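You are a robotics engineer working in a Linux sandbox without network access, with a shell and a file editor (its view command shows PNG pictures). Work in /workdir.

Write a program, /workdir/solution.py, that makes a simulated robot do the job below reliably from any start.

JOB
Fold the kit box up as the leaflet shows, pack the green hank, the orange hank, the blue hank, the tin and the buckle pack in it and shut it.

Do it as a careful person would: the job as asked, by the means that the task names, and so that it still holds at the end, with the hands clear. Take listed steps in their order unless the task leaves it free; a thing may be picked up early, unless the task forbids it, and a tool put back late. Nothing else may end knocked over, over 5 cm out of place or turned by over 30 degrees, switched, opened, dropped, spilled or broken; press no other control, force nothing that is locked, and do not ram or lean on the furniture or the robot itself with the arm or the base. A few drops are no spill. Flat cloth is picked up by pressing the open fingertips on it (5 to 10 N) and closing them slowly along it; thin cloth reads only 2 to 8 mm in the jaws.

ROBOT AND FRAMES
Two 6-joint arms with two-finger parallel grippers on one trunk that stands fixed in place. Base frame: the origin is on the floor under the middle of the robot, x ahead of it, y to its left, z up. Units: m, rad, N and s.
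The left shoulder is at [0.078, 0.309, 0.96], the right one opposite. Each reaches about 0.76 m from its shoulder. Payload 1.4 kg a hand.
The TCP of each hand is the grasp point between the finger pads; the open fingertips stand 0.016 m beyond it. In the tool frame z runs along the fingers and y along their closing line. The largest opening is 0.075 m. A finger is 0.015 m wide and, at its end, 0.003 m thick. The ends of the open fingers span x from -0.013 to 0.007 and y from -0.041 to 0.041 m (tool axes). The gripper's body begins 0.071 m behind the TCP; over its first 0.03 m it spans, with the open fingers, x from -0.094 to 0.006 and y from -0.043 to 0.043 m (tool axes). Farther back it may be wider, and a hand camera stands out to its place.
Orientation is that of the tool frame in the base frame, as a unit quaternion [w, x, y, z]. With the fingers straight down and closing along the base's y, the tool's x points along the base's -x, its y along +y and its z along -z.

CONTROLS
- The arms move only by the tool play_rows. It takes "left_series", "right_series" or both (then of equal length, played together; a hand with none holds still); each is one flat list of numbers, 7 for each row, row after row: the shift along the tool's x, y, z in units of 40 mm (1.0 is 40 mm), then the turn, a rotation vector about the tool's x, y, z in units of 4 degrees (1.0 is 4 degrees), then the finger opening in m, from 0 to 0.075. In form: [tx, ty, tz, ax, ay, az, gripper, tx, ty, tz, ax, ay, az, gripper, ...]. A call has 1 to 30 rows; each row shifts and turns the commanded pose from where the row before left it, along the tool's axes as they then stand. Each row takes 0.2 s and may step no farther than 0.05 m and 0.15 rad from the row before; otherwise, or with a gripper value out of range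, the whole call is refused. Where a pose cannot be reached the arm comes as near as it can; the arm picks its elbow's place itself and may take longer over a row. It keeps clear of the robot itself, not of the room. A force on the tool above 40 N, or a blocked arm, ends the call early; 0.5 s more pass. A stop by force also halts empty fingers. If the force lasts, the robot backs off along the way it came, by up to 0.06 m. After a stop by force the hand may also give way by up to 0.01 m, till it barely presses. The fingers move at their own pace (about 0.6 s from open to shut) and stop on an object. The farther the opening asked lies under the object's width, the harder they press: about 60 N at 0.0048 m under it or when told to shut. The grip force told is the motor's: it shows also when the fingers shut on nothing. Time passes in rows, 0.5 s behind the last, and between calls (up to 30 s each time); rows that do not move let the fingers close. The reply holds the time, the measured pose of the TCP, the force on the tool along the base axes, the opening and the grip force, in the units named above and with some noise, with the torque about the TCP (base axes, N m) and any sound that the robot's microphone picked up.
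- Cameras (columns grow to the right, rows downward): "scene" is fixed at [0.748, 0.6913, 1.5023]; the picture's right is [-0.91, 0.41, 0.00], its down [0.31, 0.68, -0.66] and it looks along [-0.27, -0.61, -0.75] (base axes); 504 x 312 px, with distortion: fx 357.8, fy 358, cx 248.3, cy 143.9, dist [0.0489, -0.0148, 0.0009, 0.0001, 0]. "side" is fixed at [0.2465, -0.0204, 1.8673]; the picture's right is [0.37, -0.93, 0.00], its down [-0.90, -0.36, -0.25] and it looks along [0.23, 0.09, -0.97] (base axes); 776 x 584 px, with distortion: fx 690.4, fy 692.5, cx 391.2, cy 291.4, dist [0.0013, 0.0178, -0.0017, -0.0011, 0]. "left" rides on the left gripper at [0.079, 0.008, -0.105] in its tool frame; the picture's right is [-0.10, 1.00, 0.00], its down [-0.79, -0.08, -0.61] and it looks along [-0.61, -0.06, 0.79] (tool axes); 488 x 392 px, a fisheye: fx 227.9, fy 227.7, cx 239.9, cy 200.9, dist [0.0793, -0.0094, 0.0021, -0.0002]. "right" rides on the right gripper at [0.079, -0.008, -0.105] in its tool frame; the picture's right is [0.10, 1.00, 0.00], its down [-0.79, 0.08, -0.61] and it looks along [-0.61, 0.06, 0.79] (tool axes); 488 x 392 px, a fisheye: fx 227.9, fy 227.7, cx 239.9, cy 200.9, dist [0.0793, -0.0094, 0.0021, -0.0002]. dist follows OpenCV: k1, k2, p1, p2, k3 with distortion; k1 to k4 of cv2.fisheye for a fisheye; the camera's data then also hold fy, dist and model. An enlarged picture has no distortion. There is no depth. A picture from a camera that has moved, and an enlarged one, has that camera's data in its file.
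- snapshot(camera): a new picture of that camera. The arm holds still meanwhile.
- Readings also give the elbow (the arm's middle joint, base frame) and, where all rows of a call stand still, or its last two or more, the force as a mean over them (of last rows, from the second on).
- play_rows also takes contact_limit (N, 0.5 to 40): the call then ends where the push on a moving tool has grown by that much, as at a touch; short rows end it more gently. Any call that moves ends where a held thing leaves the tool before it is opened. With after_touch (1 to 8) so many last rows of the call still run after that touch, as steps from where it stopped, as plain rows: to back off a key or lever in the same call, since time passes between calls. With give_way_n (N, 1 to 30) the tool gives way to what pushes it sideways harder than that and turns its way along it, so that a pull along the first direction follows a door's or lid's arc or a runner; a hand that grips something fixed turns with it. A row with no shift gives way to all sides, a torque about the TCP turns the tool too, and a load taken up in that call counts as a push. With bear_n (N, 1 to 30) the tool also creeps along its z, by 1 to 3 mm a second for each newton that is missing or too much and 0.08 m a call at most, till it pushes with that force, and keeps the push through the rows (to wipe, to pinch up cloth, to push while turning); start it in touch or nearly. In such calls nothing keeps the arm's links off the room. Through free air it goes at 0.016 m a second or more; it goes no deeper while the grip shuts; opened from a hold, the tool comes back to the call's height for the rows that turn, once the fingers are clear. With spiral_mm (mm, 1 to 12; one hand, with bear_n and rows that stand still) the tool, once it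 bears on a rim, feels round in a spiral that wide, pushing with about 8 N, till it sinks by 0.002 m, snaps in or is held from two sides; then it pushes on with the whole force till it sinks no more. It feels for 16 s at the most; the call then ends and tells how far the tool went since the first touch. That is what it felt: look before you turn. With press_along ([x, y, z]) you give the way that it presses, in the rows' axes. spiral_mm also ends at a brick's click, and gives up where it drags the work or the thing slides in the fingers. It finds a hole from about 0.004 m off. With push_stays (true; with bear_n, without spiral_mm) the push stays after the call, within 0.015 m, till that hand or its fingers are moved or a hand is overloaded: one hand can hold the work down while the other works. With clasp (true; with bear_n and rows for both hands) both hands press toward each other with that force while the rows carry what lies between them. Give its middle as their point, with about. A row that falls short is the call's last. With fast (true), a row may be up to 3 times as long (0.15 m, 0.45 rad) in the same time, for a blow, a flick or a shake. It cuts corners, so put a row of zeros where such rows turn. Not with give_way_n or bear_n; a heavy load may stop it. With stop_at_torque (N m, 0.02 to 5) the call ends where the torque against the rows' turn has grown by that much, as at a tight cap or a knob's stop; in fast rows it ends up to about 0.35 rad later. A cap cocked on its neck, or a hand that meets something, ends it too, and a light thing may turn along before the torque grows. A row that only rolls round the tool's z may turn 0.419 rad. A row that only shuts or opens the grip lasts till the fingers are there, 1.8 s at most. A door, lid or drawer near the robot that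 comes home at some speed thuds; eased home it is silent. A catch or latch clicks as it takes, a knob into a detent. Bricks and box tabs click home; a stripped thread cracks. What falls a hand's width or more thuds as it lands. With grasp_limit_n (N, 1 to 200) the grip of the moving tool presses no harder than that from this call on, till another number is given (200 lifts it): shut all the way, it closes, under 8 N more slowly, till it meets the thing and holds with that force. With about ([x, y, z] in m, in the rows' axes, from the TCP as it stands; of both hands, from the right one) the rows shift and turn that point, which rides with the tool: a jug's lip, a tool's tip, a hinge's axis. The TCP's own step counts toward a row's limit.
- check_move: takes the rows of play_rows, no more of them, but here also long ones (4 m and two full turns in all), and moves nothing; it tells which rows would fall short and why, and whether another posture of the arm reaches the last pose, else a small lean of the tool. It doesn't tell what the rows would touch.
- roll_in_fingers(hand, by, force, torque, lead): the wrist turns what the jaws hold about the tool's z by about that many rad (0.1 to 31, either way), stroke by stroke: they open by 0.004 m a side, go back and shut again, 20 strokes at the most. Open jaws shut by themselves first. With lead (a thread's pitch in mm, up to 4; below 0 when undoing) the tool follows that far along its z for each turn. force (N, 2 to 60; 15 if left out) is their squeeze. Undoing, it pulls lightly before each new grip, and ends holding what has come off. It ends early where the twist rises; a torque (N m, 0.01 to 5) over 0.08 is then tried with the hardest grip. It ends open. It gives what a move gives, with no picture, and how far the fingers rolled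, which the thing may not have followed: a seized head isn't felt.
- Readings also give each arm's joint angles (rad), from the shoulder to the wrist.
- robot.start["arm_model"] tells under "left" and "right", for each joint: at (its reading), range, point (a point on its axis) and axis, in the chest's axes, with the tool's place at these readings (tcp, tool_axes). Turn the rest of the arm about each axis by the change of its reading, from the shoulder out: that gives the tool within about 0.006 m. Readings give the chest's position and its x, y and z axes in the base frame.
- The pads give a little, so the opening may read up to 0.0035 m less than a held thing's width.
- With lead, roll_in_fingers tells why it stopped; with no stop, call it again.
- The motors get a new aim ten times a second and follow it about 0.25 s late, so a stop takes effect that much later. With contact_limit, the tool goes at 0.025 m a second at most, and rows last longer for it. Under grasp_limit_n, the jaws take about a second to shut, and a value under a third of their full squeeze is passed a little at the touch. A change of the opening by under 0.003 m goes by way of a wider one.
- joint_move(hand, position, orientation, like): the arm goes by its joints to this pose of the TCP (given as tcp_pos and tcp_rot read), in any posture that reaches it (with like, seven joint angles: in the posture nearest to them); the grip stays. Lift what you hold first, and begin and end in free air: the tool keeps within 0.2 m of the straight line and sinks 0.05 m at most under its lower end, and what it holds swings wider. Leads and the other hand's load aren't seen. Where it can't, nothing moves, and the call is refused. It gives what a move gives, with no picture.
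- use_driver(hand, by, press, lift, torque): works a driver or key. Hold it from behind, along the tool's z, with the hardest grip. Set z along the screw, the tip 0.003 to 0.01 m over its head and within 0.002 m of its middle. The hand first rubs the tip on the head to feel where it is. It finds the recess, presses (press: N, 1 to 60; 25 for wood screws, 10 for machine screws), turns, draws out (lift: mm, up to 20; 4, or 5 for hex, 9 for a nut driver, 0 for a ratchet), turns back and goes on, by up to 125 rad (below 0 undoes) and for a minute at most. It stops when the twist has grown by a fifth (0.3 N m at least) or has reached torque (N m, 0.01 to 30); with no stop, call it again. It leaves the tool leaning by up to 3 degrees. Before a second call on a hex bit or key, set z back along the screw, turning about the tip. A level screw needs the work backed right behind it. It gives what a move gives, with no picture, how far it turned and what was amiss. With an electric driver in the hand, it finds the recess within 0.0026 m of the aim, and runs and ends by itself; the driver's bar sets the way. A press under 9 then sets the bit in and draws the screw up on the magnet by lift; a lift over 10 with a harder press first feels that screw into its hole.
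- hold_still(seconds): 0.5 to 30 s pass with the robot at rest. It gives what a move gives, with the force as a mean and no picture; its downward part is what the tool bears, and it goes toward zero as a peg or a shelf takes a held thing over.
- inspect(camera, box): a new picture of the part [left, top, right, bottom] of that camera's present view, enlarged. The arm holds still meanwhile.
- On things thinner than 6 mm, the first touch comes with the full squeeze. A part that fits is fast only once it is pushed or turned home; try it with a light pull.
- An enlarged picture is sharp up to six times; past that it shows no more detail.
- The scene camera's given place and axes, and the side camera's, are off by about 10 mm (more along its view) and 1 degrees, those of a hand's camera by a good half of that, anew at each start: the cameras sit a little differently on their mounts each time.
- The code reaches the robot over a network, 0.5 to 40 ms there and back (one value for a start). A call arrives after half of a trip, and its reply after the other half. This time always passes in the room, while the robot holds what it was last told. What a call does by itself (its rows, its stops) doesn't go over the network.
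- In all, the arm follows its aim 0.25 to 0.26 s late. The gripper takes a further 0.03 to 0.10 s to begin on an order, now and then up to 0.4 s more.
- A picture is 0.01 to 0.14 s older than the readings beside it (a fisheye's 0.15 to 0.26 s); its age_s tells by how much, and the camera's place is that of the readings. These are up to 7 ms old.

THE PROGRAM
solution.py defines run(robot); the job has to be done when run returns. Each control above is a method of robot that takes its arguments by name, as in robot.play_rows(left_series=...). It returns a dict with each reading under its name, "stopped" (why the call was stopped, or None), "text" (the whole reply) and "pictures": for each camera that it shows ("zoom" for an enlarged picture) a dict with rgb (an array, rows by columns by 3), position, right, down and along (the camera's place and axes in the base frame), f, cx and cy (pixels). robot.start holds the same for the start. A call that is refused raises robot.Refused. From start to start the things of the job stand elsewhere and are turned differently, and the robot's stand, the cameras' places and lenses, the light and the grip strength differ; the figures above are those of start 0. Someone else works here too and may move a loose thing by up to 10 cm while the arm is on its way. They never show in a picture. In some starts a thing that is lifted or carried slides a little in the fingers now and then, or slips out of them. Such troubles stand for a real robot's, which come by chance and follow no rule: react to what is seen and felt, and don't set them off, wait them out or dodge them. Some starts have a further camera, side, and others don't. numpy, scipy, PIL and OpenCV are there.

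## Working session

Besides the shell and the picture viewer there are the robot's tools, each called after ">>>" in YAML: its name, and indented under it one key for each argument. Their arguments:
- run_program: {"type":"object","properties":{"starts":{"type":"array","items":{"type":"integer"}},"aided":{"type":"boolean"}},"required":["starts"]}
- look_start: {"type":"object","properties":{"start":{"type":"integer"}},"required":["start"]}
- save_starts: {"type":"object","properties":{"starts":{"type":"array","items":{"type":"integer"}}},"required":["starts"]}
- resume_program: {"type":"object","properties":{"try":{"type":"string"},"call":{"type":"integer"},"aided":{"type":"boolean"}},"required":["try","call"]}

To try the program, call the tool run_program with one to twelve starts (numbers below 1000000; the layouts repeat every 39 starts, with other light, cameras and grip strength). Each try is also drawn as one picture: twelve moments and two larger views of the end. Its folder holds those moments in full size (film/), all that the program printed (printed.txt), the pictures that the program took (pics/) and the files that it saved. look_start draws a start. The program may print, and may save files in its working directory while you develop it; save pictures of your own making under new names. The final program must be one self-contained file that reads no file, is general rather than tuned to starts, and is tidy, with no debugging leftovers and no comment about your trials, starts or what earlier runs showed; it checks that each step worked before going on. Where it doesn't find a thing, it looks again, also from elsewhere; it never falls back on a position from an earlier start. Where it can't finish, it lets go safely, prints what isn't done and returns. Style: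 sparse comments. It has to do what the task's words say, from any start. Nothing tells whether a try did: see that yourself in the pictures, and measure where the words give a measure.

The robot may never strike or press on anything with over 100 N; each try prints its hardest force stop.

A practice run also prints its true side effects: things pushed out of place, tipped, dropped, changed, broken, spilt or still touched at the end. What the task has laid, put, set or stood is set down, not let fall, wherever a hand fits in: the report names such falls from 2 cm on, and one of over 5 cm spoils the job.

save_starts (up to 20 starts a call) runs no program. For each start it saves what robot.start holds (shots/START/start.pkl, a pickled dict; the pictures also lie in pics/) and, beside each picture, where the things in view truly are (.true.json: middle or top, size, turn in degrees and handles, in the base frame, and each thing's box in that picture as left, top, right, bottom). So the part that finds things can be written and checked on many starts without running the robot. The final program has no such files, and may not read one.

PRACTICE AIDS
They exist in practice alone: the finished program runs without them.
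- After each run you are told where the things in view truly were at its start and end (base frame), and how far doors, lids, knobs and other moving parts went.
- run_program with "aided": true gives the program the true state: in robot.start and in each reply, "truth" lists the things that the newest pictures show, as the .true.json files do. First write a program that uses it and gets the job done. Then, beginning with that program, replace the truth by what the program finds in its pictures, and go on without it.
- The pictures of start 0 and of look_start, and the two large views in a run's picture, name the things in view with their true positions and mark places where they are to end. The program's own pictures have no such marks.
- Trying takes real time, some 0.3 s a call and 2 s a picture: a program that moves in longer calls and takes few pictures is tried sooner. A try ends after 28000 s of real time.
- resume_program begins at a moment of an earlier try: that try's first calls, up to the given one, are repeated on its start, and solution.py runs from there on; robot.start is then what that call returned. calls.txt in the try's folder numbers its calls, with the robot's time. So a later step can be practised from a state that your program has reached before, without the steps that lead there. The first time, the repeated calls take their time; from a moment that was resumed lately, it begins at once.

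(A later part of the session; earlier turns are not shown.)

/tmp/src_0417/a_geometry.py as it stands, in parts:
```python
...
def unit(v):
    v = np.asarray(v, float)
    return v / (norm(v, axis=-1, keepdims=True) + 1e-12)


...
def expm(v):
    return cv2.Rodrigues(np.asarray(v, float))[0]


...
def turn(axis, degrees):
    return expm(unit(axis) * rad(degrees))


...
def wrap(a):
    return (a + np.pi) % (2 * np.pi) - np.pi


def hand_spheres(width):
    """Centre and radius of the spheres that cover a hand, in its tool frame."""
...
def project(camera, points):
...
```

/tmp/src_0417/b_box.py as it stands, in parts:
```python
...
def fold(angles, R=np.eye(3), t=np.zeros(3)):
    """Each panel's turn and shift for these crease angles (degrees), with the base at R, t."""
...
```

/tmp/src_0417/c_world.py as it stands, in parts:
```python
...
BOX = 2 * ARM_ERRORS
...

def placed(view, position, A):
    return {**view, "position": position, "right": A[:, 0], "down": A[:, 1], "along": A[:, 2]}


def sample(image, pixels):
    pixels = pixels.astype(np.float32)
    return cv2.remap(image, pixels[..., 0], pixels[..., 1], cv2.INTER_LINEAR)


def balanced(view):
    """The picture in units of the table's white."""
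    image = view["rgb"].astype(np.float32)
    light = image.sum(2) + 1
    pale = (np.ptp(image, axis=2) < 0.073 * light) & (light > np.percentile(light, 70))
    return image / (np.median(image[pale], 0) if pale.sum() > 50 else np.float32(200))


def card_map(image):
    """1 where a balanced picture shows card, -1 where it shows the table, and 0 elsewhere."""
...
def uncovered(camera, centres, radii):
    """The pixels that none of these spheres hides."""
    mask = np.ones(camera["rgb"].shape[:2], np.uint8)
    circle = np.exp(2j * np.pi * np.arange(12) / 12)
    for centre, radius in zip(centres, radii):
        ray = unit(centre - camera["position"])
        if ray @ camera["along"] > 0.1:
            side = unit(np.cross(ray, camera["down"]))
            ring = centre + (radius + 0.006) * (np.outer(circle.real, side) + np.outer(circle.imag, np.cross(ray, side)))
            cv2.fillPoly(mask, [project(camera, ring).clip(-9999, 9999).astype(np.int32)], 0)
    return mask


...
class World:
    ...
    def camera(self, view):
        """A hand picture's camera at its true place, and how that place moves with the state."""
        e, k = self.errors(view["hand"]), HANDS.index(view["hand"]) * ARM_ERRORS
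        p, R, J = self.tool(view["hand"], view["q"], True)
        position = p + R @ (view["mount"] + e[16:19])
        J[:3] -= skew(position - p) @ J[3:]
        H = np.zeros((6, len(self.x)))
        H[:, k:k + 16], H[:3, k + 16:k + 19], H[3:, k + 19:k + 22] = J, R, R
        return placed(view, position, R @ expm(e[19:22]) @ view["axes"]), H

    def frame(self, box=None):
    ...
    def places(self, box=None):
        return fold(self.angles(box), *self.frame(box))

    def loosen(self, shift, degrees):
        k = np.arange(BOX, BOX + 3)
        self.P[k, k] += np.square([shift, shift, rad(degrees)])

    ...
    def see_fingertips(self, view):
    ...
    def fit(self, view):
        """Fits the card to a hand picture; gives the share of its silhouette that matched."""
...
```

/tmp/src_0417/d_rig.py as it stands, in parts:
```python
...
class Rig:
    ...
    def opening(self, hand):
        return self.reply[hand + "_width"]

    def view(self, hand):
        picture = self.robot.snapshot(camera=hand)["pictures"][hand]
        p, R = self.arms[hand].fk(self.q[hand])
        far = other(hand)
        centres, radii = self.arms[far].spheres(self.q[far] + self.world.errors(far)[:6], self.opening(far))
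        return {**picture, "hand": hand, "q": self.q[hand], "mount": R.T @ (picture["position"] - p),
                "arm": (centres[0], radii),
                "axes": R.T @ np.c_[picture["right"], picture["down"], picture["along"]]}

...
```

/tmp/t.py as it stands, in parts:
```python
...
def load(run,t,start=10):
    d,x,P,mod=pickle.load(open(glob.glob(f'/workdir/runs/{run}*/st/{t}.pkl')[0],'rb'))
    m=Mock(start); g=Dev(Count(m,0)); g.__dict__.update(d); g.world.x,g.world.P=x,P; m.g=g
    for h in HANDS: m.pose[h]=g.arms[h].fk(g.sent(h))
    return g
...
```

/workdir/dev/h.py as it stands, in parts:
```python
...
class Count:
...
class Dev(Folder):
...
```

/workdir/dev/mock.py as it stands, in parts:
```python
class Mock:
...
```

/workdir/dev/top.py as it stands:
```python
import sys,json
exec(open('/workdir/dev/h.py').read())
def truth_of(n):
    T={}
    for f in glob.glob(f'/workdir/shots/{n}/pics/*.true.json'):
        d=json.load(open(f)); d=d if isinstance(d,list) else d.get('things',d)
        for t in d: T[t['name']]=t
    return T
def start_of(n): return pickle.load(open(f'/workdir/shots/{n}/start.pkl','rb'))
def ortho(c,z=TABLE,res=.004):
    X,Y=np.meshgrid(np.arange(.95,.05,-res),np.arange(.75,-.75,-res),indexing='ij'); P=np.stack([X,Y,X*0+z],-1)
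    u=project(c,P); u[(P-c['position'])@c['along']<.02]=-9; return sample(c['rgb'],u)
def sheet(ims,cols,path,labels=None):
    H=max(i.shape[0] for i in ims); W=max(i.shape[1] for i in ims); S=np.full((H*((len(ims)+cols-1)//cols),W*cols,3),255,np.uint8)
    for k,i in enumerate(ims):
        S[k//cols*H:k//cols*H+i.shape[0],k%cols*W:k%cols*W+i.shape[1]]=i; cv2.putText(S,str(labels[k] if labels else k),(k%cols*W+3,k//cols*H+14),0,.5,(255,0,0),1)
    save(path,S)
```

```bash
cd /workdir; for n in 12 16 26; do cat runs/075_start$n/log.txt | cut -c1-700; done; cat > /tmp/a.py <<'E'
exec(open('/workdir/dev/top.py').read())
for n in (12,16,26,1,24):
    s=start_of(n); print(n,[ (s[h+'_tcp_pos'],s[h+'_joint angles']) for h in HANDS])
ims=[];lab=[]
for n in (1,6,24):
    V,_=pickle.load(open(f'/workdir/runs/075_start{n}/views.pkl','rb'))
    ims+=[cv2.resize(v['rgb'],None,fx=.65,fy=.65,interpolation=cv2.INTER_AREA) for v in V]; lab+=[n]*6
sheet(ims,6,'/workdir/pics/a.png',lab)
E
python3 /tmp/a.py
```

```text
WHY ['right hand out of reach, approached as far as the arm can: row 2 (row 2: joint 4 at its end (1 is at the shoulder); short by 0.006 m and 0.017 rad)']
WHY ['right hand out of reach, approached as far as the arm can: row 2 (row 2: joint 4 at its end (1 is at the shoulder); short by 0.006 m and 0.017 rad)']
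WHY ['left hand out of reach, approached as far as the arm can: row 3 (row 3: joint 4 at its end (1 is at the shoulder); short by 0.01 m and 0.017 rad)']
12 [([0.2984, 0.4068, 0.9506], [-0.353, 0.129, 0.0, 1.808, 1.215, 1.587, -0.349]), ([0.3378, -0.2491, 0.9511], [0.159, 0.208, 0.0, 1.709, 1.222, 1.578, 0.161])]
16 [([0.3011, 0.3964, 0.9488], [-0.318, 0.124, 0.0, 1.82, 1.204, 1.585, -0.316]), ([0.2791, -0.2778, 0.9955], [0.079, -0.033, 0.0, 1.796, 1.375, 1.562, 0.077])]
26 [([0.2573, 0.4671, 0.9883], [-0.602, 0.084, 0.0, 1.707, 1.354, 1.58, -0.599]), ([0.3115, -0.1201, 0.9522], [0.545, 0.274, 0.0, 1.621, 1.232, 1.562, 0.539])]
1 [([0.2967, 0.1535, 0.984], [0.476, 0.164, 0.0, 1.632, 1.34, 1.562, 0.475]), ([0.3133, -0.112, 0.9903], [0.562, 0.307, 0.0, 1.429, 1.403, 1.564, 0.555])]
24 [([0.2676, 0.0482, 0.9768], [0.782, 0.319, 0.0, 1.466, 1.351, 1.562, 0.777]), ([0.2922, -0.2655, 0.987], [0.12, 0.017, 0.0, 1.78, 1.337, 1.564, 0.119])]
```

View /workdir/pics/a.png

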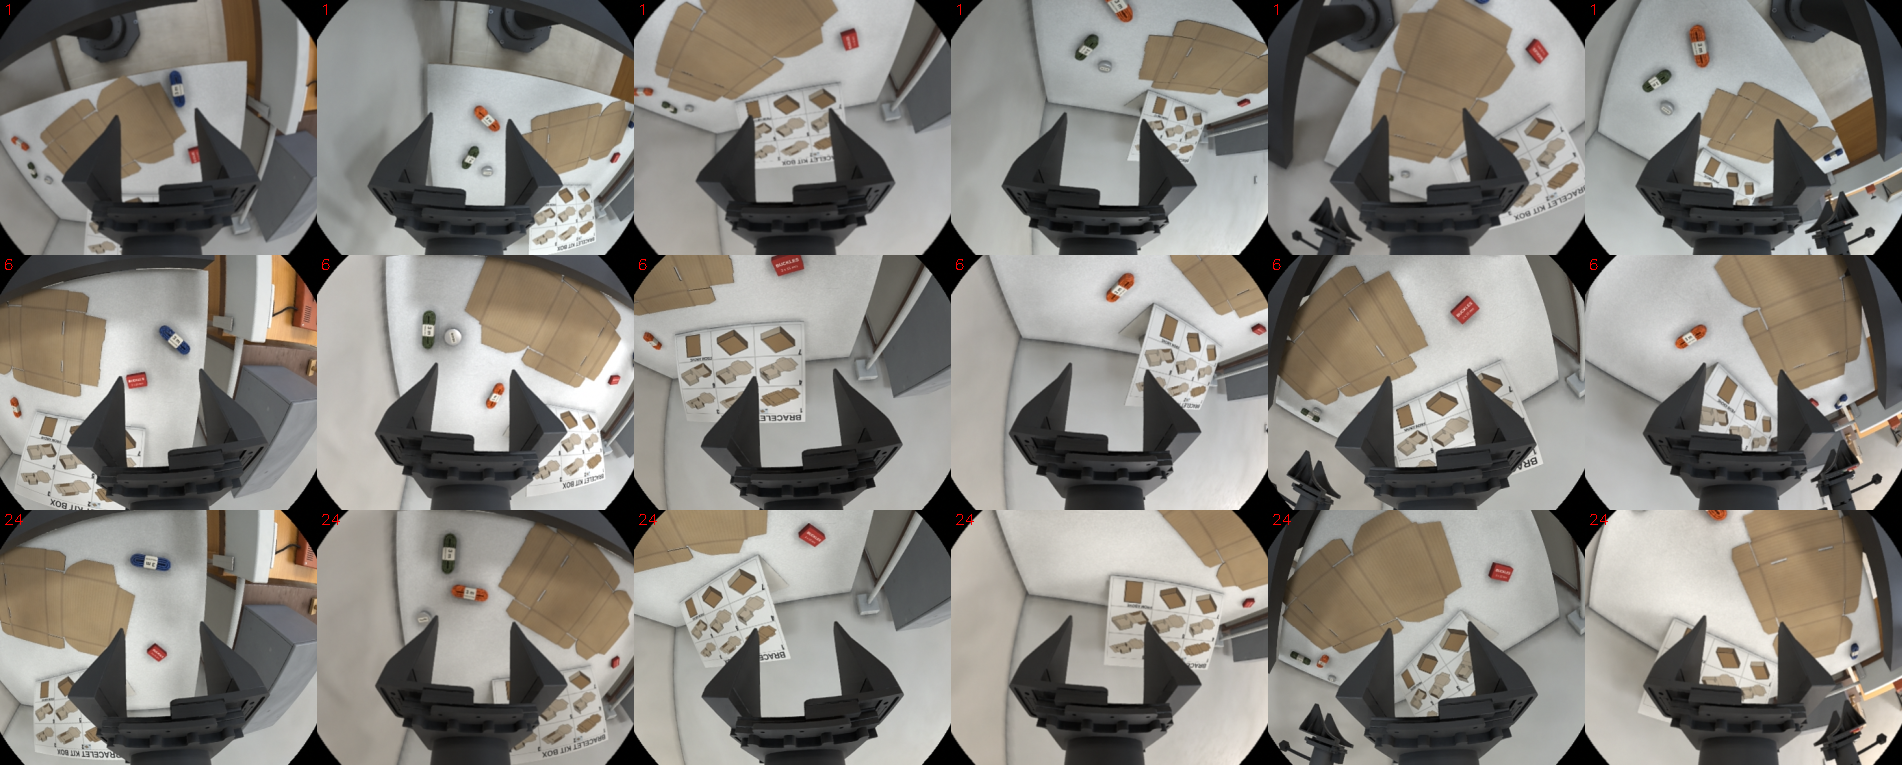

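```bash
cd /workdir; cat > dev/sv.py <<'E'
exec(open('/workdir/dev/top.py').read()); exec(open('/workdir/dev/mock.py').read())
SV=[1,5,6,18,24,25,32,36,37]
def survey_of(n,run='075'):
    V,s=pickle.load(open(glob.glob(f'/workdir/runs/{run}_start{n}/views.pkl')[0],'rb')); m=Mock(n); m.start.update(s); g=Dev(Count(m,0)); return g,V
E
cat > /tmp/a.py <<'E'
exec(open('/workdir/dev/sv.py').read())
ims=[];lab=[]
for n in (1,24,37,36):
    g,V=survey_of(n); b=truth_of(n)['kit box']; g.world.x[BOX:BOX+3]=[*b['centre'][:2],rad(b['yaw'])]
    for v in V: g.world.see_fingertips(v); print(n,'%.2f'%g.world.fit(v),end=' ')
    print()
    for k in (0,2):
        L,R=[ortho(g.world.camera(v)[0],res=.0025) for v in V[k:k+2]]; L[:,300:]=R[:,300:]; ims.append(L); lab.append(n)
sheet(ims,2,'/workdir/pics/a.png',lab)
E
python3 /tmp/a.py
```

```text
1 0.91 1 0.87 1 0.98 1 0.99 1 0.97 1 0.89 
24 0.89 24 0.96 24 1.00 24 0.99 24 0.95 24 0.96 
37 0.97 37 0.98 37 1.00 37 1.00 37 0.91 37 0.96 
36 0.99 36 1.00 36 1.00 36 1.00 36 0.93 36 0.97 
```

View /workdir/pics/a.png

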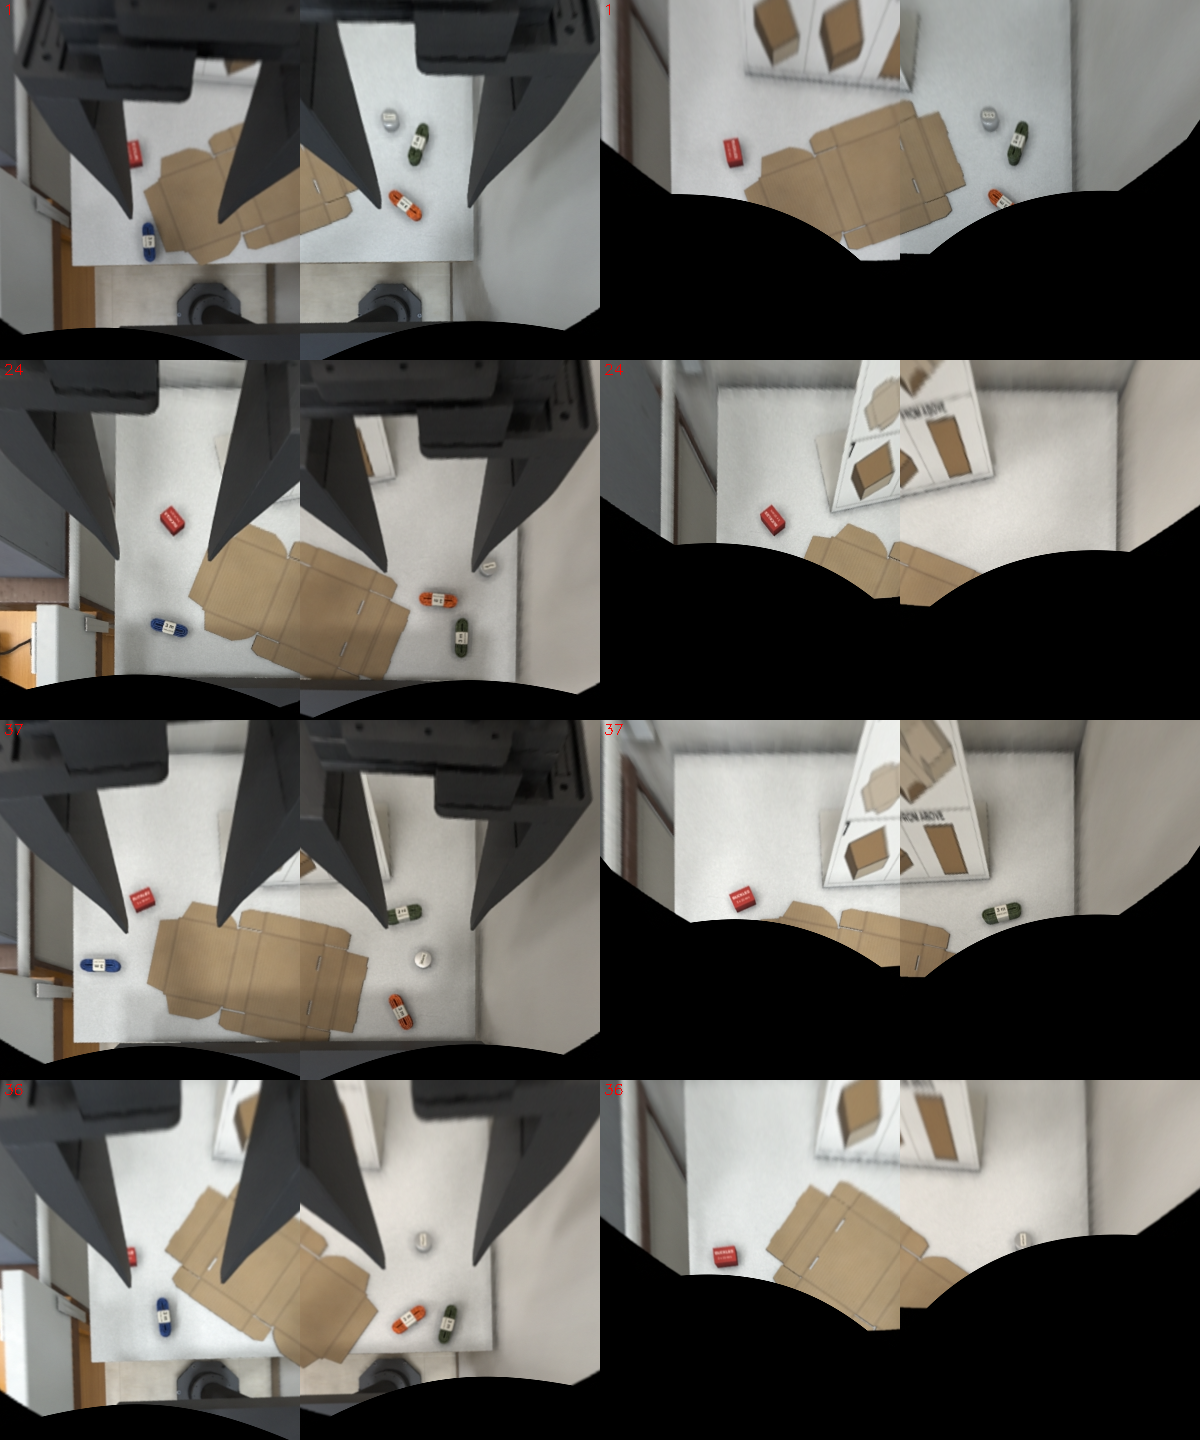

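```bash
cd /workdir; cat > src/c_x_scene.py <<'E'


# Length, width and height of the things to pack.
THINGS = {"green hank": mm([93, 28, 20]), "orange hank": mm([93, 28, 20]), "blue hank": mm([93, 28, 20]),
          "buckle pack": mm([52, 36, 18]), "tin": mm([41, 41, 18])}
LEAFLET, LEAFLET_LEAN = mm([410, 290]), 25
WORKTOP = np.array([[0.16, -0.72], [0.9, 0.72]])
Place = namedtuple("Place", "score xy yaw")


def hues(image):
    """For each coloured thing, where a balanced picture shows its colour."""
    r, g, b = np.moveaxis(image + 0.01, 2, 0)
    return {"green hank": (g > 0.97 * r) & (g > 1.2 * b) & (g < 0.55), "blue hank": (b > 1.35 * r) & (b > 1.25 * g),
            "orange hank": (r > 1.55 * g) & (g > 1.45 * b), "buckle pack": (r > 1.6 * g) & (g < 1.3 * b)}


def board(foot):
    """The leaflet as a block, from the place of its foot."""
    R = turn(EZ, foot.yaw) @ turn(EY, LEAFLET_LEAN)
    return R, np.r_[foot.xy, TABLE] + R @ [0.02, 0, LEAFLET[1] / 2], np.r_[0.02, LEAFLET / 2]


def veil(camera, block, margin):
    """The pixels that a block hides."""
    R, middle, half = block
    corners = np.array(list(itertools.product((-1, 1), repeat=3))) * (half + margin) @ R.T + middle
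    points = np.vstack([np.linspace(a, b, 6) for a, b in itertools.combinations(corners, 2)])
    pixels = project(camera, points[unit(points - camera["position"]) @ camera["along"] > 0.1])
    mask = np.zeros(camera["rgb"].shape[:2], np.uint8)
    if len(pixels) > 2:
        cv2.fillConvexPoly(mask, cv2.convexHull(pixels.clip(-9999, 9999).astype(np.int32)), 1)
    return mask


class Chart:
    """Hand pictures redrawn from above on a level plane; rows run along x."""

    def __init__(self, cameras, bounds, cell, height, blocks=()):
        self.low, self.cell = np.array(bounds[0]), cell
        self.x, self.y = (np.arange(low, high, cell) for low, high in zip(*bounds))
        self.points = np.dstack(np.meshgrid(self.x, self.y, TABLE + height, indexing="ij"))
        self.images, self.seen = [], []
        for camera in cameras:
            clear = uncovered(camera, *camera["arm"]) & uncovered(camera, *camera["fingers"])
            for block in blocks:
                clear &= 1 - veil(camera, block, 0.012)
            rays, pixels = unit(self.points - camera["position"]), project(camera, self.points)
            self.images.append(sample(balanced(camera), pixels))
            self.seen.append((sample(clear * np.float32(1), pixels) > 0.9) & (rays @ camera["along"] > 0.55))
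            self.seen[-1] = self.seen[-1] * np.float32(rays[..., 2] ** 2)

    def mean(self, feature):
        """A feature's mean over the pictures that show each cell, the steep views counting most."""
        return sum(feature(image) * seen for image, seen in zip(self.images, self.seen)) / (sum(self.seen) + 0.02)

    def cells(self, points):
        return (np.asarray(points)[..., :2] - self.low) / self.cell

    def covered(self, places, margin):
        """The cells under the card, and within a margin of it."""
        mask = np.zeros(self.points.shape[:2], np.uint8)
        for name, (R, t) in places.items():
            cv2.fillPoly(mask, [self.cells(RINGS[name] @ R.T + t)[:, ::-1].round().astype(np.int32)], 1)
        return cv2.distanceTransform(1 - mask, cv2.DIST_L2, 3) * self.cell <= margin

    def match(self, labels, pattern, reach, yaws):
        """The places at which a pattern, given as weights at points in its own frame, fits best for each yaw."""
        steps = np.arange(-int(reach / self.cell), int(reach / self.cell) + 1) * self.cell
        grid, found = np.dstack(np.meshgrid(steps, steps, indexing="ij")), []
        for yaw in yaws:
            kernel = pattern(grid @ turn(EZ, yaw)[:2, :2]).astype(np.float32)
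            scores = cv2.filter2D(labels.astype(np.float32), -1, kernel, borderType=cv2.BORDER_CONSTANT)
            i, j = np.unravel_index(scores.argmax(), scores.shape)
            found.append(Place(scores[i, j] / kernel[kernel > 0].sum(), np.array([self.x[i], self.y[j]]), yaw))
        return sorted(found, key=lambda place: -place.score)


def find_card(cameras, angles, yaws):
    """The likely places of the box, best first."""
    plan = Chart([], [(-0.4, -0.4), (0.4, 0.4)], 0.004, 0)
    shape = plan.covered(fold(angles), 0) * np.float32(1.5) - 0.5 * plan.covered(fold(angles), 0.025)
    chart = Chart(cameras, WORKTOP - [(0.06, 0), (0, 0)], 0.006, CARD)
    return chart.match(chart.mean(card_map), lambda p: sample(shape.astype(np.float32), plan.cells(p)[..., ::-1]),
                       0.38, yaws)


def find_table(cameras):
    """The table's front right and back left corners."""
    chart, bounds = Chart(cameras, WORKTOP, 0.003, 0), WORKTOP.copy()
    seen = sum(chart.seen) > 0.1

    def edge(axis, band, places, order):
        def step(image):
            image = cv2.GaussianBlur(image, (0, 0), 1)
            return abs(np.roll(image, 2, axis) - np.roll(image, -2, axis)).max(2) / (image.max(2) + 0.05)

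        steps, known = (np.moveaxis(a, axis, 0)[:, band] for a in (chart.mean(step), seen))
        strength = np.array([np.median(row[k]) if k.sum() > 20 else 0 for row, k in zip(steps, known)])
        for i in order:
            if strength[i] > 0.06 and strength[i] >= strength[max(0, i - 3):i + 4].max():
                return places[i]
        return places[order[-1]]

    band = (chart.x > 0.36) & (chart.x < 0.68)
    bounds[0, 1] = edge(1, band, chart.y, np.flatnonzero(chart.y < -0.35)[:2:-1])
    bounds[1, 1] = edge(1, band, chart.y, np.flatnonzero(chart.y > 0.35)[:-3])
    band = (chart.y > bounds[0, 1]) & (chart.y < bounds[1, 1]) & (abs(chart.y) > 0.2)
    bounds[0, 0] = edge(0, band, chart.x, np.flatnonzero(chart.x < 0.42)[:2:-1])
    return bounds


def find_leaflet(cameras, table, places):
    """The place of the leaflet's foot: a thin dark line on the table, with drawings of the card behind it."""
    chart = Chart(cameras, [(0.42, table[0, 1] + 0.03), (1.0, table[1, 1] - 0.03)], 0.003, 0)

    def line(image):
        light = cv2.GaussianBlur(image.mean(2), (0, 0), 1)
        before = np.roll(light, 6, 0)
        return ((np.minimum(before, np.roll(light, -4, 0)) - light) * 8 * (before > 0.7)).clip(0, 1)

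    def pattern(p):
        return (abs(p[..., 0]) < 0.004) * np.sign(LEAFLET[0] / 2 - abs(p[..., 1])) * (abs(p[..., 1]) < 0.25)

    free = ~chart.covered(places, 0.012)
    drawn = (chart.mean(lambda image: card_map(image) > 0) > 0.6) & free
    near = cv2.distanceTransform((~drawn).astype(np.uint8), cv2.DIST_L2, 3) * chart.cell < 0.13
    return chart.match(chart.mean(line) * (free & near), pattern, 0.25, np.arange(-30, 31, 2))[0]


def find_thing(cameras, name, bounds, blocks, floor=0.0):
    """The place of a thing: by its colour, or for the tin by the round rim of its lid."""
    length, width, height = THINGS[name]
    if name == "tin":
        return find_rim(Chart(cameras, bounds, 0.002, floor + height, blocks), width / 2)

    def pattern(p):
        along, across = abs(p[..., 0]), abs(p[..., 1])
        if "hank" in name:
            beyond = np.hypot(np.maximum(along - (length - width) / 2, 0), across) - width / 2
            return (beyond < 0) * (along > 0.013) - 0.5 * (beyond > 0.002) * (beyond < 0.012)
        beyond = np.maximum(along - length / 2, across - width / 2)
        return (beyond < 0) - 0.5 * (beyond > 0.002) * (beyond < 0.012)

    chart = Chart(cameras, bounds, 0.002, floor + 0.55 * height, blocks)
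    labels = chart.mean(lambda image: hues(image)[name] * 1.25 - 0.25)
    best = chart.match(labels, pattern, 0.06, range(0, 180, 15))[0]
    return chart.match(labels, pattern, 0.06, best.yaw + np.arange(-9, 10, 3))[0]


def find_rim(chart, radius):
    ways = rad(np.arange(0, 360, 15))
    ways = np.c_[np.cos(ways), np.sin(ways)]

    def rim(image):
        light = cv2.GaussianBlur(image.mean(2), (0, 0), 0.6)
        slope, shifts = np.dstack(np.gradient(light)), (ways * radius / chart.cell).round().astype(int)
        grey = (np.ptp(image, axis=2) < 0.12) & (light > 0.35)
        fits = [np.roll((abs(slope @ way) - abs(slope @ (way[::-1] * [1, -1])) / 2).clip(-0.02, 0.04), -shift, (0, 1))
                for way, shift in zip(ways, shifts)]
        return np.mean(fits, 0) / 0.04 * (cv2.blur(grey * np.float32(1), (13, 13)) > 0.8)

    chart.seen = [cv2.erode(seen, np.ones((15, 15), np.uint8)) for seen in chart.seen]
    return chart.match(chart.mean(rim), lambda p: norm(p, axis=2) < 0.003, 0.004, [0])[0]
E
python3 - <<'E'
import re
p='/workdir/src/c_world.py'; s=open(p).read()
s=s.replace("(radius + 0.006) * (np.outer","radius * (np.outer")
open(p,'w').write(s)
p='/workdir/src/d_rig.py'; s=open(p).read()
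s=s.replace('''        return {**picture, "hand": hand, "q": self.q[hand], "mount": R.T @ (picture["position"] - p),
                "arm": (centres[0], radii),
''','''        return {**picture, "hand": hand, "q": self.q[hand], "mount": R.T @ (picture["position"] - p),
                "arm": (centres[0], radii + 0.006), "opening": self.opening(hand),
''')
open(p,'w').write(s)
p='/workdir/src/c_world.py'; s=open(p).read()
s=s.replace('''        return placed(view, position, R @ expm(e[19:22]) @ view["axes"]), H
''','''        spheres = hand_spheres(view.get("opening", OPEN))
        spheres = spheres[spheres[:, 0] < 0]
        fingers = p + spheres[:, :3] @ R.T, spheres[:, 3] + 0.002
        return {**placed(view, position, R @ expm(e[19:22]) @ view["axes"]), "fingers": fingers}, H
''')
open(p,'w').write(s)
E
cat > /tmp/a.py <<'E'
exec(open('/workdir/dev/sv.py').read())
ims=[];lab=[]
for n in SV:
    g,V=survey_of(n); T=truth_of(n); b=T['kit box']; w=g.world; t0=time.time()
    for v in V: w.see_fingertips(v)
    C=[w.camera(v)[0] for v in V]
    P=find_card(C,{},range(0,360,4)); p=P[0]; alt=next(q for q in P if abs(wrap(rad(q.yaw-p.yaw)))>1)
    w.x[BOX:BOX+3]=[*p.xy,rad(p.yaw)]; w.loosen(.02,3)
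    sh=[w.fit(v) for v in V]; C=[w.camera(v)[0] for v in V]
    print(n,'card %.2f alt %.2f'%(p.score,alt.score),'%.2f'%min(sh),((w.x[BOX:BOX+2]-b['centre'][:2])*1e3).round(),round(deg(wrap(w.x[BOX+2]-rad(b['yaw']))),1),end=' ')
    tb=find_table(C); lf=find_leaflet(C,tb,w.places()); print('table',tb.ravel()[[0,1,3]],'leaf %.2f'%lf.score,lf.xy,lf.yaw)
    out=[]
    for k in THINGS:
        f=find_thing(C,k,tb,[board(lf)]); out.append('%s %.2f (%s) %.0f'%(k[:4],f.score,f1((f.xy-T[k]['centre'][:2])*1e3),(f.yaw-T[k]['yaw']+90)%180-90))
    print('   ',' | '.join(out),'%.1fs'%(time.time()-t0))
    for c in C[2:4]:
        im=c['rgb'].copy(); m=veil(c,board(lf),0); cv2.drawContours(im,cv2.findContours(m,0,1)[0],-1,(255,0,0)); m=uncovered(c,*c['fingers']); cv2.drawContours(im,cv2.findContours(1-m,0,1)[0],-1,(0,255,0))
        ims.append(cv2.resize(im,None,fx=.65,fy=.65,interpolation=cv2.INTER_AREA)); lab.append(n)
sheet(ims,6,'/workdir/pics/a.png',lab)
E
python3 /tmp/a.py
```

```text
1 card 0.85 alt 0.82 0.87 [-2.  7.] 1.3 table [ 0.388 -0.429  0.381] leaf 0.60 [0.744 0.168] -6
    gree 0.82 (7 6) 3 | oran 0.91 (2 4) 0 | blue 0.10 (373 -411) -35 | buck 0.06 (141 -419) 80 | tin 0.68 (2 8) -87 3.8s
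5 card 0.87 alt 0.83 0.81 [4. 8.] 1.5 table [ 0.31  -0.426  0.447] leaf 0.62 [0.771 0.021] -8
    gree 0.81 (11 6) 3 | oran 0.63 (9 10) 2 | blue 0.09 (217 -628) 4 | buck 0.98 (-5 10) 0 | tin 0.66 (7 10) 31 3.8s
6 card 0.91 alt 0.88 0.94 [-5.  5.] 1.1 table [ 0.319 -0.528  0.477] leaf 0.65 [0.573 0.099] -10
    gree 0.51 (2 2) 4 | oran 0.85 (0 8) 2 | blue 0.42 (-3 57) 73 | buck 0.93 (-9 10) 1 | tin 0.76 (-3 6) -17 4.0s
18 card 0.87 alt 0.83 0.92 [-1. -7.] -1.5 table [ 0.301 -0.372  0.51 ] leaf 0.53 [ 0.753 -0.048] -4
    gree 0.50 (-2 -10) -7 | oran 0.53 (-5 -9) 4 | blue 0.94 (5 -5) -1 | buck 0.97 (5 -7) 3 | tin 0.76 (-18 -9) -84 4.0s
24 card 0.94 alt 0.88 0.88 [ 7. -1.] -1.1 table [ 0.28  -0.543  0.462] leaf 0.65 [ 0.615 -0.036] 12
    gree 0.38 (25 22) -68 | oran 0.87 (2 -4) -1 | blue 0.51 (11 0) 0 | buck 0.96 (12 -4) 2 | tin 0.58 (-4 26) 76 4.2s
25 card 0.93 alt 0.89 0.85 [-14.   2.] -0.1 table [ 0.412 -0.363  0.468] leaf 0.67 [0.72 0.09] 0
    gree 0.43 (4 0) 25 | oran 0.09 (327 227) 47 | blue 0.94 (-12 4) 0 | buck 0.89 (-13 2) -6 | tin 0.53 (-36 710) 82 3.7s
32 card 0.91 alt 0.86 0.88 [-2. -7.] -0.9 table [ 0.394 -0.546  0.462] leaf 0.63 [ 0.708 -0.15 ] -14
    gree 0.94 (-10 -8) -1 | oran 0.78 (-9 -10) -3 | blue 0.09 (90 184) -32 | buck 0.90 (5 -7) 3 | tin 0.70 (-13 -8) -74 3.9s
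36 card 0.74 alt 0.72 0.93 [12. 12.] 1.4 table [ 0.274 -0.477  0.531] leaf 0.52 [0.741 0.   ] -4
    gree 0.86 (25 6) 1 | oran 0.76 (23 8) 1 | blue 0.92 (4 10) 0 | buck 0.85 (5 15) 4 | tin 0.61 (24 12) -2 4.7s
37 card 0.89 alt 0.85 0.91 [1. 0.] 0.2 table [ 0.169 -0.435  0.567] leaf 0.63 [ 0.54  -0.012] 2
    gree 0.90 (3 -1) -1 | oran 0.84 (1 -2) 1 | blue 0.93 (-2 3) -2 | buck 0.90 (1 1) 3 | tin 0.70 (-3 -4) 19 4.4s
```

View /workdir/pics/a.png

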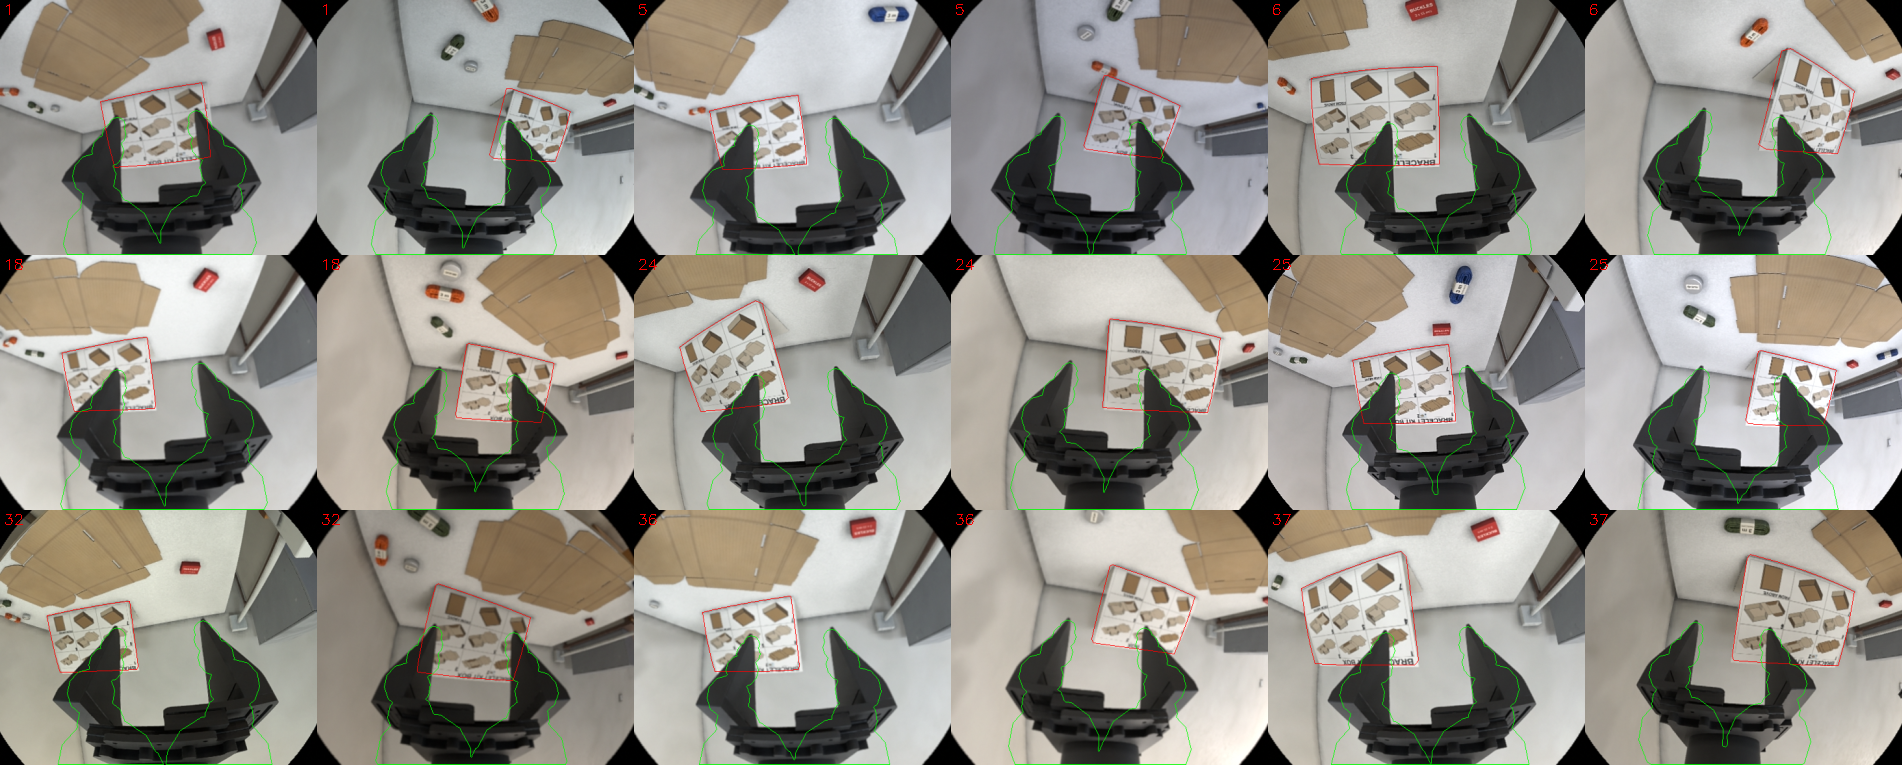

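```bash
cd /workdir; python3 - <<'E'
p='/workdir/src/c_world.py'; s=open(p).read()
s=s.replace('''        spheres = hand_spheres(view.get("opening", OPEN))
        spheres = spheres[spheres[:, 0] < 0]
        fingers = p + spheres[:, :3] @ R.T, spheres[:, 3] + 0.002
        return {**placed(view, position, R @ expm(e[19:22]) @ view["axes"]), "fingers": fingers}, H
''','''        return placed(view, position, R @ expm(e[19:22]) @ view["axes"]), H
''')
open(p,'w').write(s)
p='/workdir/src/c_x_scene.py'; s=open(p).read()
s=s.replace('''class Chart:''','''def past_fingers(camera, image):
    """The pixels that the camera's own hand leaves free."""
    spheres = hand_spheres(camera.get("opening", OPEN))
    spheres = spheres[spheres[:, 0] < 0]
    near = uncovered(placed(camera, camera["mount"], camera["axes"]), spheres[:, :3], spheres[:, 3] * 1.7 + 0.002) == 0
    dark = (image.mean(2) < 0.62) & (np.ptp(image, axis=2) < 0.1) & ~hues(image)["green hank"]
    return 1 - cv2.dilate((near & dark).astype(np.uint8), np.ones((9, 9), np.uint8))


class Chart:''')
s=s.replace('''            clear = uncovered(camera, *camera["arm"]) & uncovered(camera, *camera["fingers"])
''','''            image = balanced(camera)
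            clear = uncovered(camera, *camera["arm"]) & past_fingers(camera, image)
''').replace("sample(balanced(camera), pixels)","sample(image, pixels)")
open(p,'w').write(s)
E
sed -i "s/m=uncovered(c,\*c\['fingers'\])/m=past_fingers(c,balanced(c))/; s/C\[2:4\]/C[0:2]/" /tmp/a.py; python3 /tmp/a.py
```

```text
1 card 0.87 alt 0.83 0.87 [-2.  7.] 1.3 table [ 0.301 -0.429  0.384] leaf 0.70 [0.744 0.168] -6
    gree 0.85 (6 6) 3 | oran 0.90 (1 4) 0 | blue 0.66 (-8 3) -2 | buck 0.06 (140 -421) 80 | tin 0.68 (3 8) -87 4.7s
5 card 0.88 alt 0.84 0.81 [4. 8.] 1.5 table [ 0.292 -0.423  0.582] leaf 0.67 [0.774 0.039] -8
    gree 0.86 (11 7) 3 | oran 0.66 (9 9) 2 | blue 0.78 (-5 15) 1 | buck 0.99 (-5 11) 0 | tin 0.66 (7 9) 31 5.1s
6 card 0.91 alt 0.88 0.94 [-5.  5.] 1.1 table [ 0.319 -0.519  0.477] leaf 0.69 [0.573 0.099] -10
    gree 0.51 (2 7) -5 | oran 0.89 (0 9) 2 | blue 0.42 (-3 56) 76 | buck 0.98 (-7 9) 1 | tin 0.77 (-3 5) -17 4.9s
18 card 0.89 alt 0.85 0.92 [-1. -7.] -1.5 table [ 0.301 -0.372  0.51 ] leaf 0.60 [ 0.753 -0.048] -4
    gree 0.52 (-2 -10) -7 | oran 0.53 (-5 -9) 4 | blue 0.94 (5 -5) -1 | buck 0.97 (7 -7) 3 | tin 0.76 (-18 -9) -84 4.8s
24 card 0.94 alt 0.88 0.88 [ 7. -1.] -1.1 table [ 0.28  -0.54   0.465] leaf 0.70 [ 0.615 -0.036] 12
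    gree 0.37 (25 23) -68 | oran 0.87 (2 -5) -1 | blue 0.52 (11 -1) 0 | buck 0.96 (10 -5) -1 | tin 0.47 (-84 115) 76 5.0s
25 card 0.94 alt 0.90 0.85 [-14.   2.] -0.1 table [ 0.412 -0.363  0.468] leaf 0.76 [0.72  0.087] 0
    gree 0.43 (4 0) 25 | oran 0.09 (321 229) 38 | blue 0.94 (-12 4) 0 | buck 0.88 (-13 2) -6 | tin 0.53 (-36 710) 82 4.5s
32 card 0.93 alt 0.88 0.88 [-2. -7.] -0.9 table [ 0.334 -0.543  0.462] leaf 0.66 [ 0.708 -0.15 ] -14
    gree 0.95 (-10 -7) -1 | oran 0.78 (-9 -9) -3 | blue 0.99 (2 -3) -2 | buck 0.91 (5 -6) 3 | tin 0.69 (-13 -7) -74 4.9s
36 card 0.75 alt 0.73 0.93 [12. 12.] 1.4 table [ 0.382 -0.471  0.531] leaf 0.59 [0.744 0.021] -4
    gree 0.08 (393 236) -74 | oran 0.08 (379 144) -35 | blue 0.34 (30 42) -81 | buck 0.91 (3 15) 4 | tin 0.61 (24 12) -2 4.5s
37 card 0.89 alt 0.85 0.91 [1. 0.] 0.2 table [ 0.169 -0.435  0.57 ] leaf 0.64 [ 0.54  -0.012] 2
    gree 0.94 (3 -1) -1 | oran 0.84 (1 -2) 1 | blue 0.93 (-2 3) -2 | buck 0.94 (-1 1) -3 | tin 0.70 (-3 -4) 19 5.0s
```

View /workdir/pics/a.png

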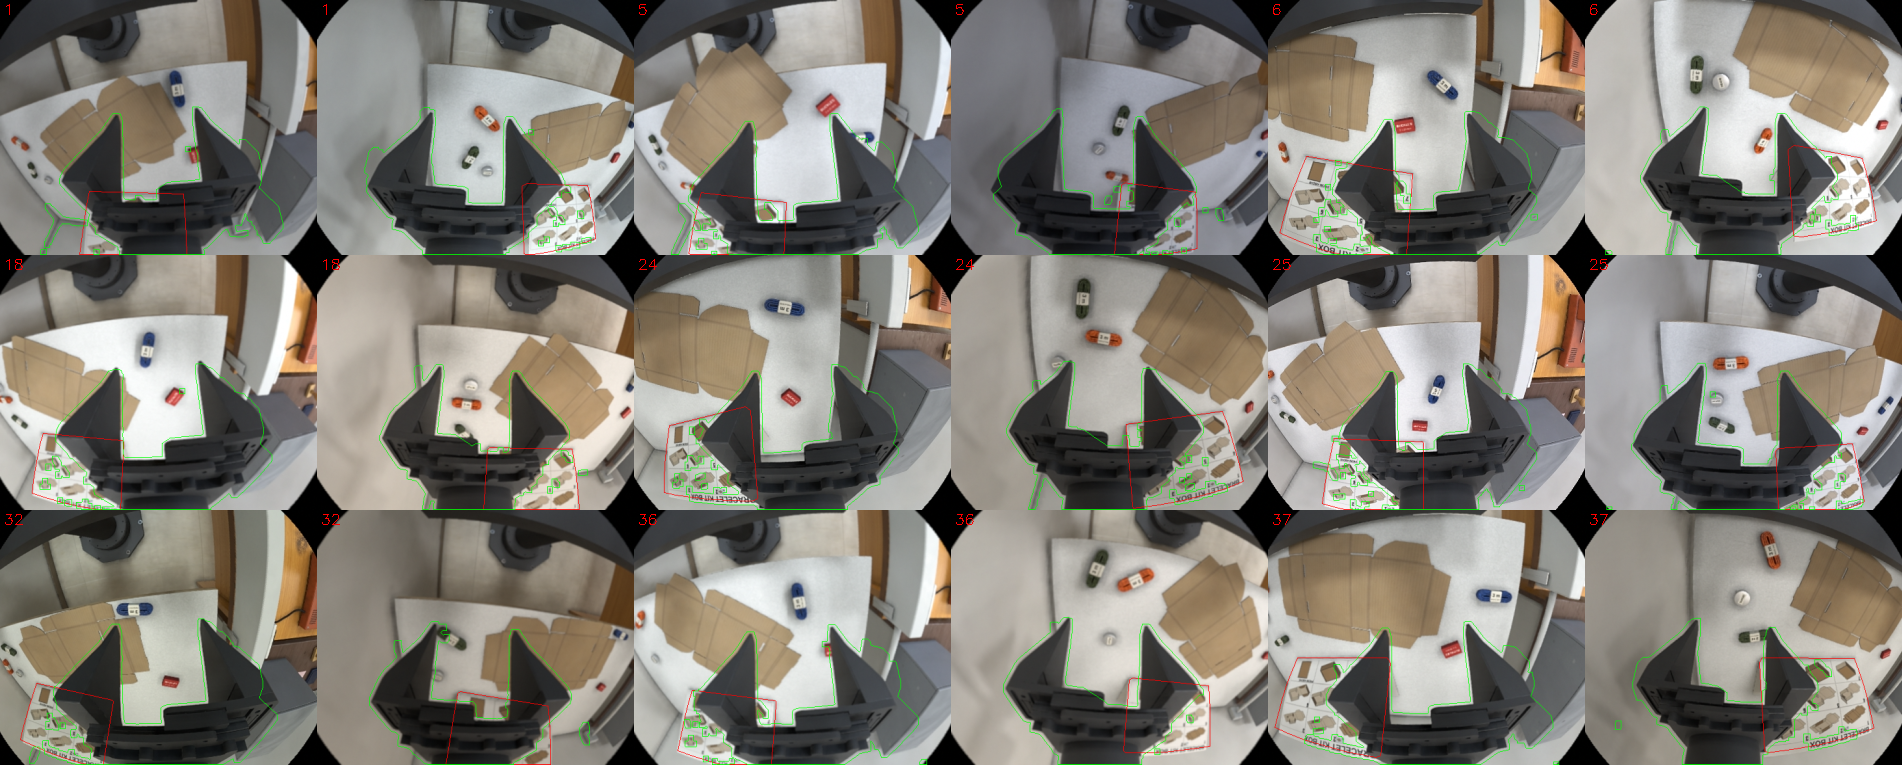

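```bash
cd /workdir; python3 - <<'E'
p='/workdir/src/c_x_scene.py'; s=open(p).read()
a=s.index('def find_table'); b=s.index('def find_leaflet')
s=s[:a]+'''def find_table(cameras, places):
    """The table's front right and back left corners: the first steps in colour that run all along it."""
    chart, bounds = Chart(cameras, WORKTOP, 0.003, 0), WORKTOP.copy()
    seen = (sum(chart.seen) > 0.1) & ~chart.covered(places, 0.02)

    def edge(axis, band, places, order):
        def step(image):
            image = cv2.GaussianBlur(image, (0, 0), 1)
            return abs(np.roll(image, 2, axis) - np.roll(image, -2, axis)).max(2) / (image.max(2) + 0.05)

        steps = cv2.dilate(np.moveaxis(chart.mean(step), axis, 0), np.ones((3, 1), np.uint8))[:, band]
        known = np.moveaxis(seen, axis, 0)[:, band]
        strength = np.array([np.percentile(row[k], 20) if k.sum() > 50 else 0 for row, k in zip(steps, known)])
        if 0: print(axis, np.sort(strength[order])[::-3][:12], places[order][np.argsort(strength[order])[::-3][:12]])
        for i in order:
            if strength[i] > 0.05 and strength[i] >= strength[max(0, i - 3):i + 4].max():
                return places[i]
        return places[order[-1]]

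    band = (chart.x > 0.34) & (chart.x < 0.75)
    bounds[0, 1] = edge(1, band, chart.y, np.flatnonzero(chart.y < -0.35)[:2:-1])
    bounds[1, 1] = edge(1, band, chart.y, np.flatnonzero(chart.y > 0.35)[:-3])
    band = (chart.y > bounds[0, 1]) & (chart.y < bounds[1, 1])
    bounds[0, 0] = edge(0, band, chart.x, np.flatnonzero(chart.x < 0.42)[:2:-1])
    return bounds


'''+s[b:]
open(p,'w').write(s)
E
sed -i "s/find_table(C)/find_table(C,w.places())/" /tmp/a.py; python3 /tmp/a.py
```

```text
1 card 0.87 alt 0.83 0.87 [-2.  7.] 1.3 table [ 0.292 -0.429  0.576] leaf 0.72 [0.747 0.192] -6
    gree 0.86 (7 6) 3 | oran 0.91 (2 4) 0 | blue 0.94 (-7 7) 1 | buck 0.94 (-9 9) -4 | tin 0.68 (2 8) -87 5.0s
5 card 0.88 alt 0.84 0.81 [4. 8.] 1.5 table [ 0.298 -0.426  0.579] leaf 0.67 [0.774 0.039] -8
    gree 0.85 (11 6) 3 | oran 0.66 (9 10) 2 | blue 0.79 (-5 14) 1 | buck 0.99 (-5 10) 0 | tin 0.66 (7 10) 31 4.8s
6 card 0.91 alt 0.88 0.94 [-5.  5.] 1.1 table [ 0.169 -0.525  0.477] leaf 0.69 [0.573 0.099] -10
    gree 0.95 (0 5) 1 | oran 0.89 (0 9) 2 | blue 0.95 (-11 10) 1 | buck 0.98 (-7 9) 1 | tin 0.77 (-3 5) -17 5.1s
18 card 0.89 alt 0.85 0.92 [-1. -7.] -1.5 table [ 0.295 -0.498  0.507] leaf 0.60 [ 0.753 -0.048] -4
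    gree 0.69 (-2 -12) -4 | oran 0.86 (-7 -11) -2 | blue 0.94 (5 -5) -1 | buck 0.97 (7 -7) 3 | tin 0.76 (-18 -9) -84 4.9s
24 card 0.94 alt 0.88 0.88 [ 7. -1.] -1.1 table [ 0.169 -0.54   0.462] leaf 0.70 [ 0.615 -0.036] 12
    gree 0.94 (2 -3) 1 | oran 0.87 (3 -5) -1 | blue 0.94 (10 -1) 0 | buck 0.96 (13 -3) 2 | tin 0.56 (-149 783) 76 5.1s
25 card 0.94 alt 0.90 0.85 [-14.   2.] -0.1 table [ 0.283 -0.531  0.468] leaf 0.76 [0.72  0.087] 0
    gree 0.81 (-9 0) 1 | oran 0.93 (-14 -1) -1 | blue 0.94 (-13 4) 0 | buck 0.89 (-14 2) -6 | tin 0.70 (-27 0) 82 4.9s
32 card 0.93 alt 0.88 0.88 [-2. -7.] -0.9 table [ 0.34  -0.543  0.459] leaf 0.66 [ 0.708 -0.15 ] -14
    gree 0.95 (-10 -7) -1 | oran 0.78 (-9 -9) -3 | blue 0.99 (2 -3) -2 | buck 0.91 (5 -6) 3 | tin 0.69 (-13 -7) -74 4.5s
36 card 0.75 alt 0.73 0.93 [12. 12.] 1.4 table [ 0.256 -0.471  0.534] leaf 0.59 [0.744 0.021] -4
    gree 0.86 (25 6) 1 | oran 0.76 (23 8) 1 | blue 0.92 (4 10) 0 | buck 0.91 (3 15) 4 | tin 0.61 (24 12) -2 4.8s
37 card 0.89 alt 0.85 0.91 [1. 0.] 0.2 table [ 0.169 -0.435  0.57 ] leaf 0.64 [ 0.54  -0.012] 2
    gree 0.94 (3 -1) -1 | oran 0.84 (1 -2) 1 | blue 0.93 (-2 3) -2 | buck 0.94 (-1 1) -3 | tin 0.70 (-3 -4) 19 5.0s
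```

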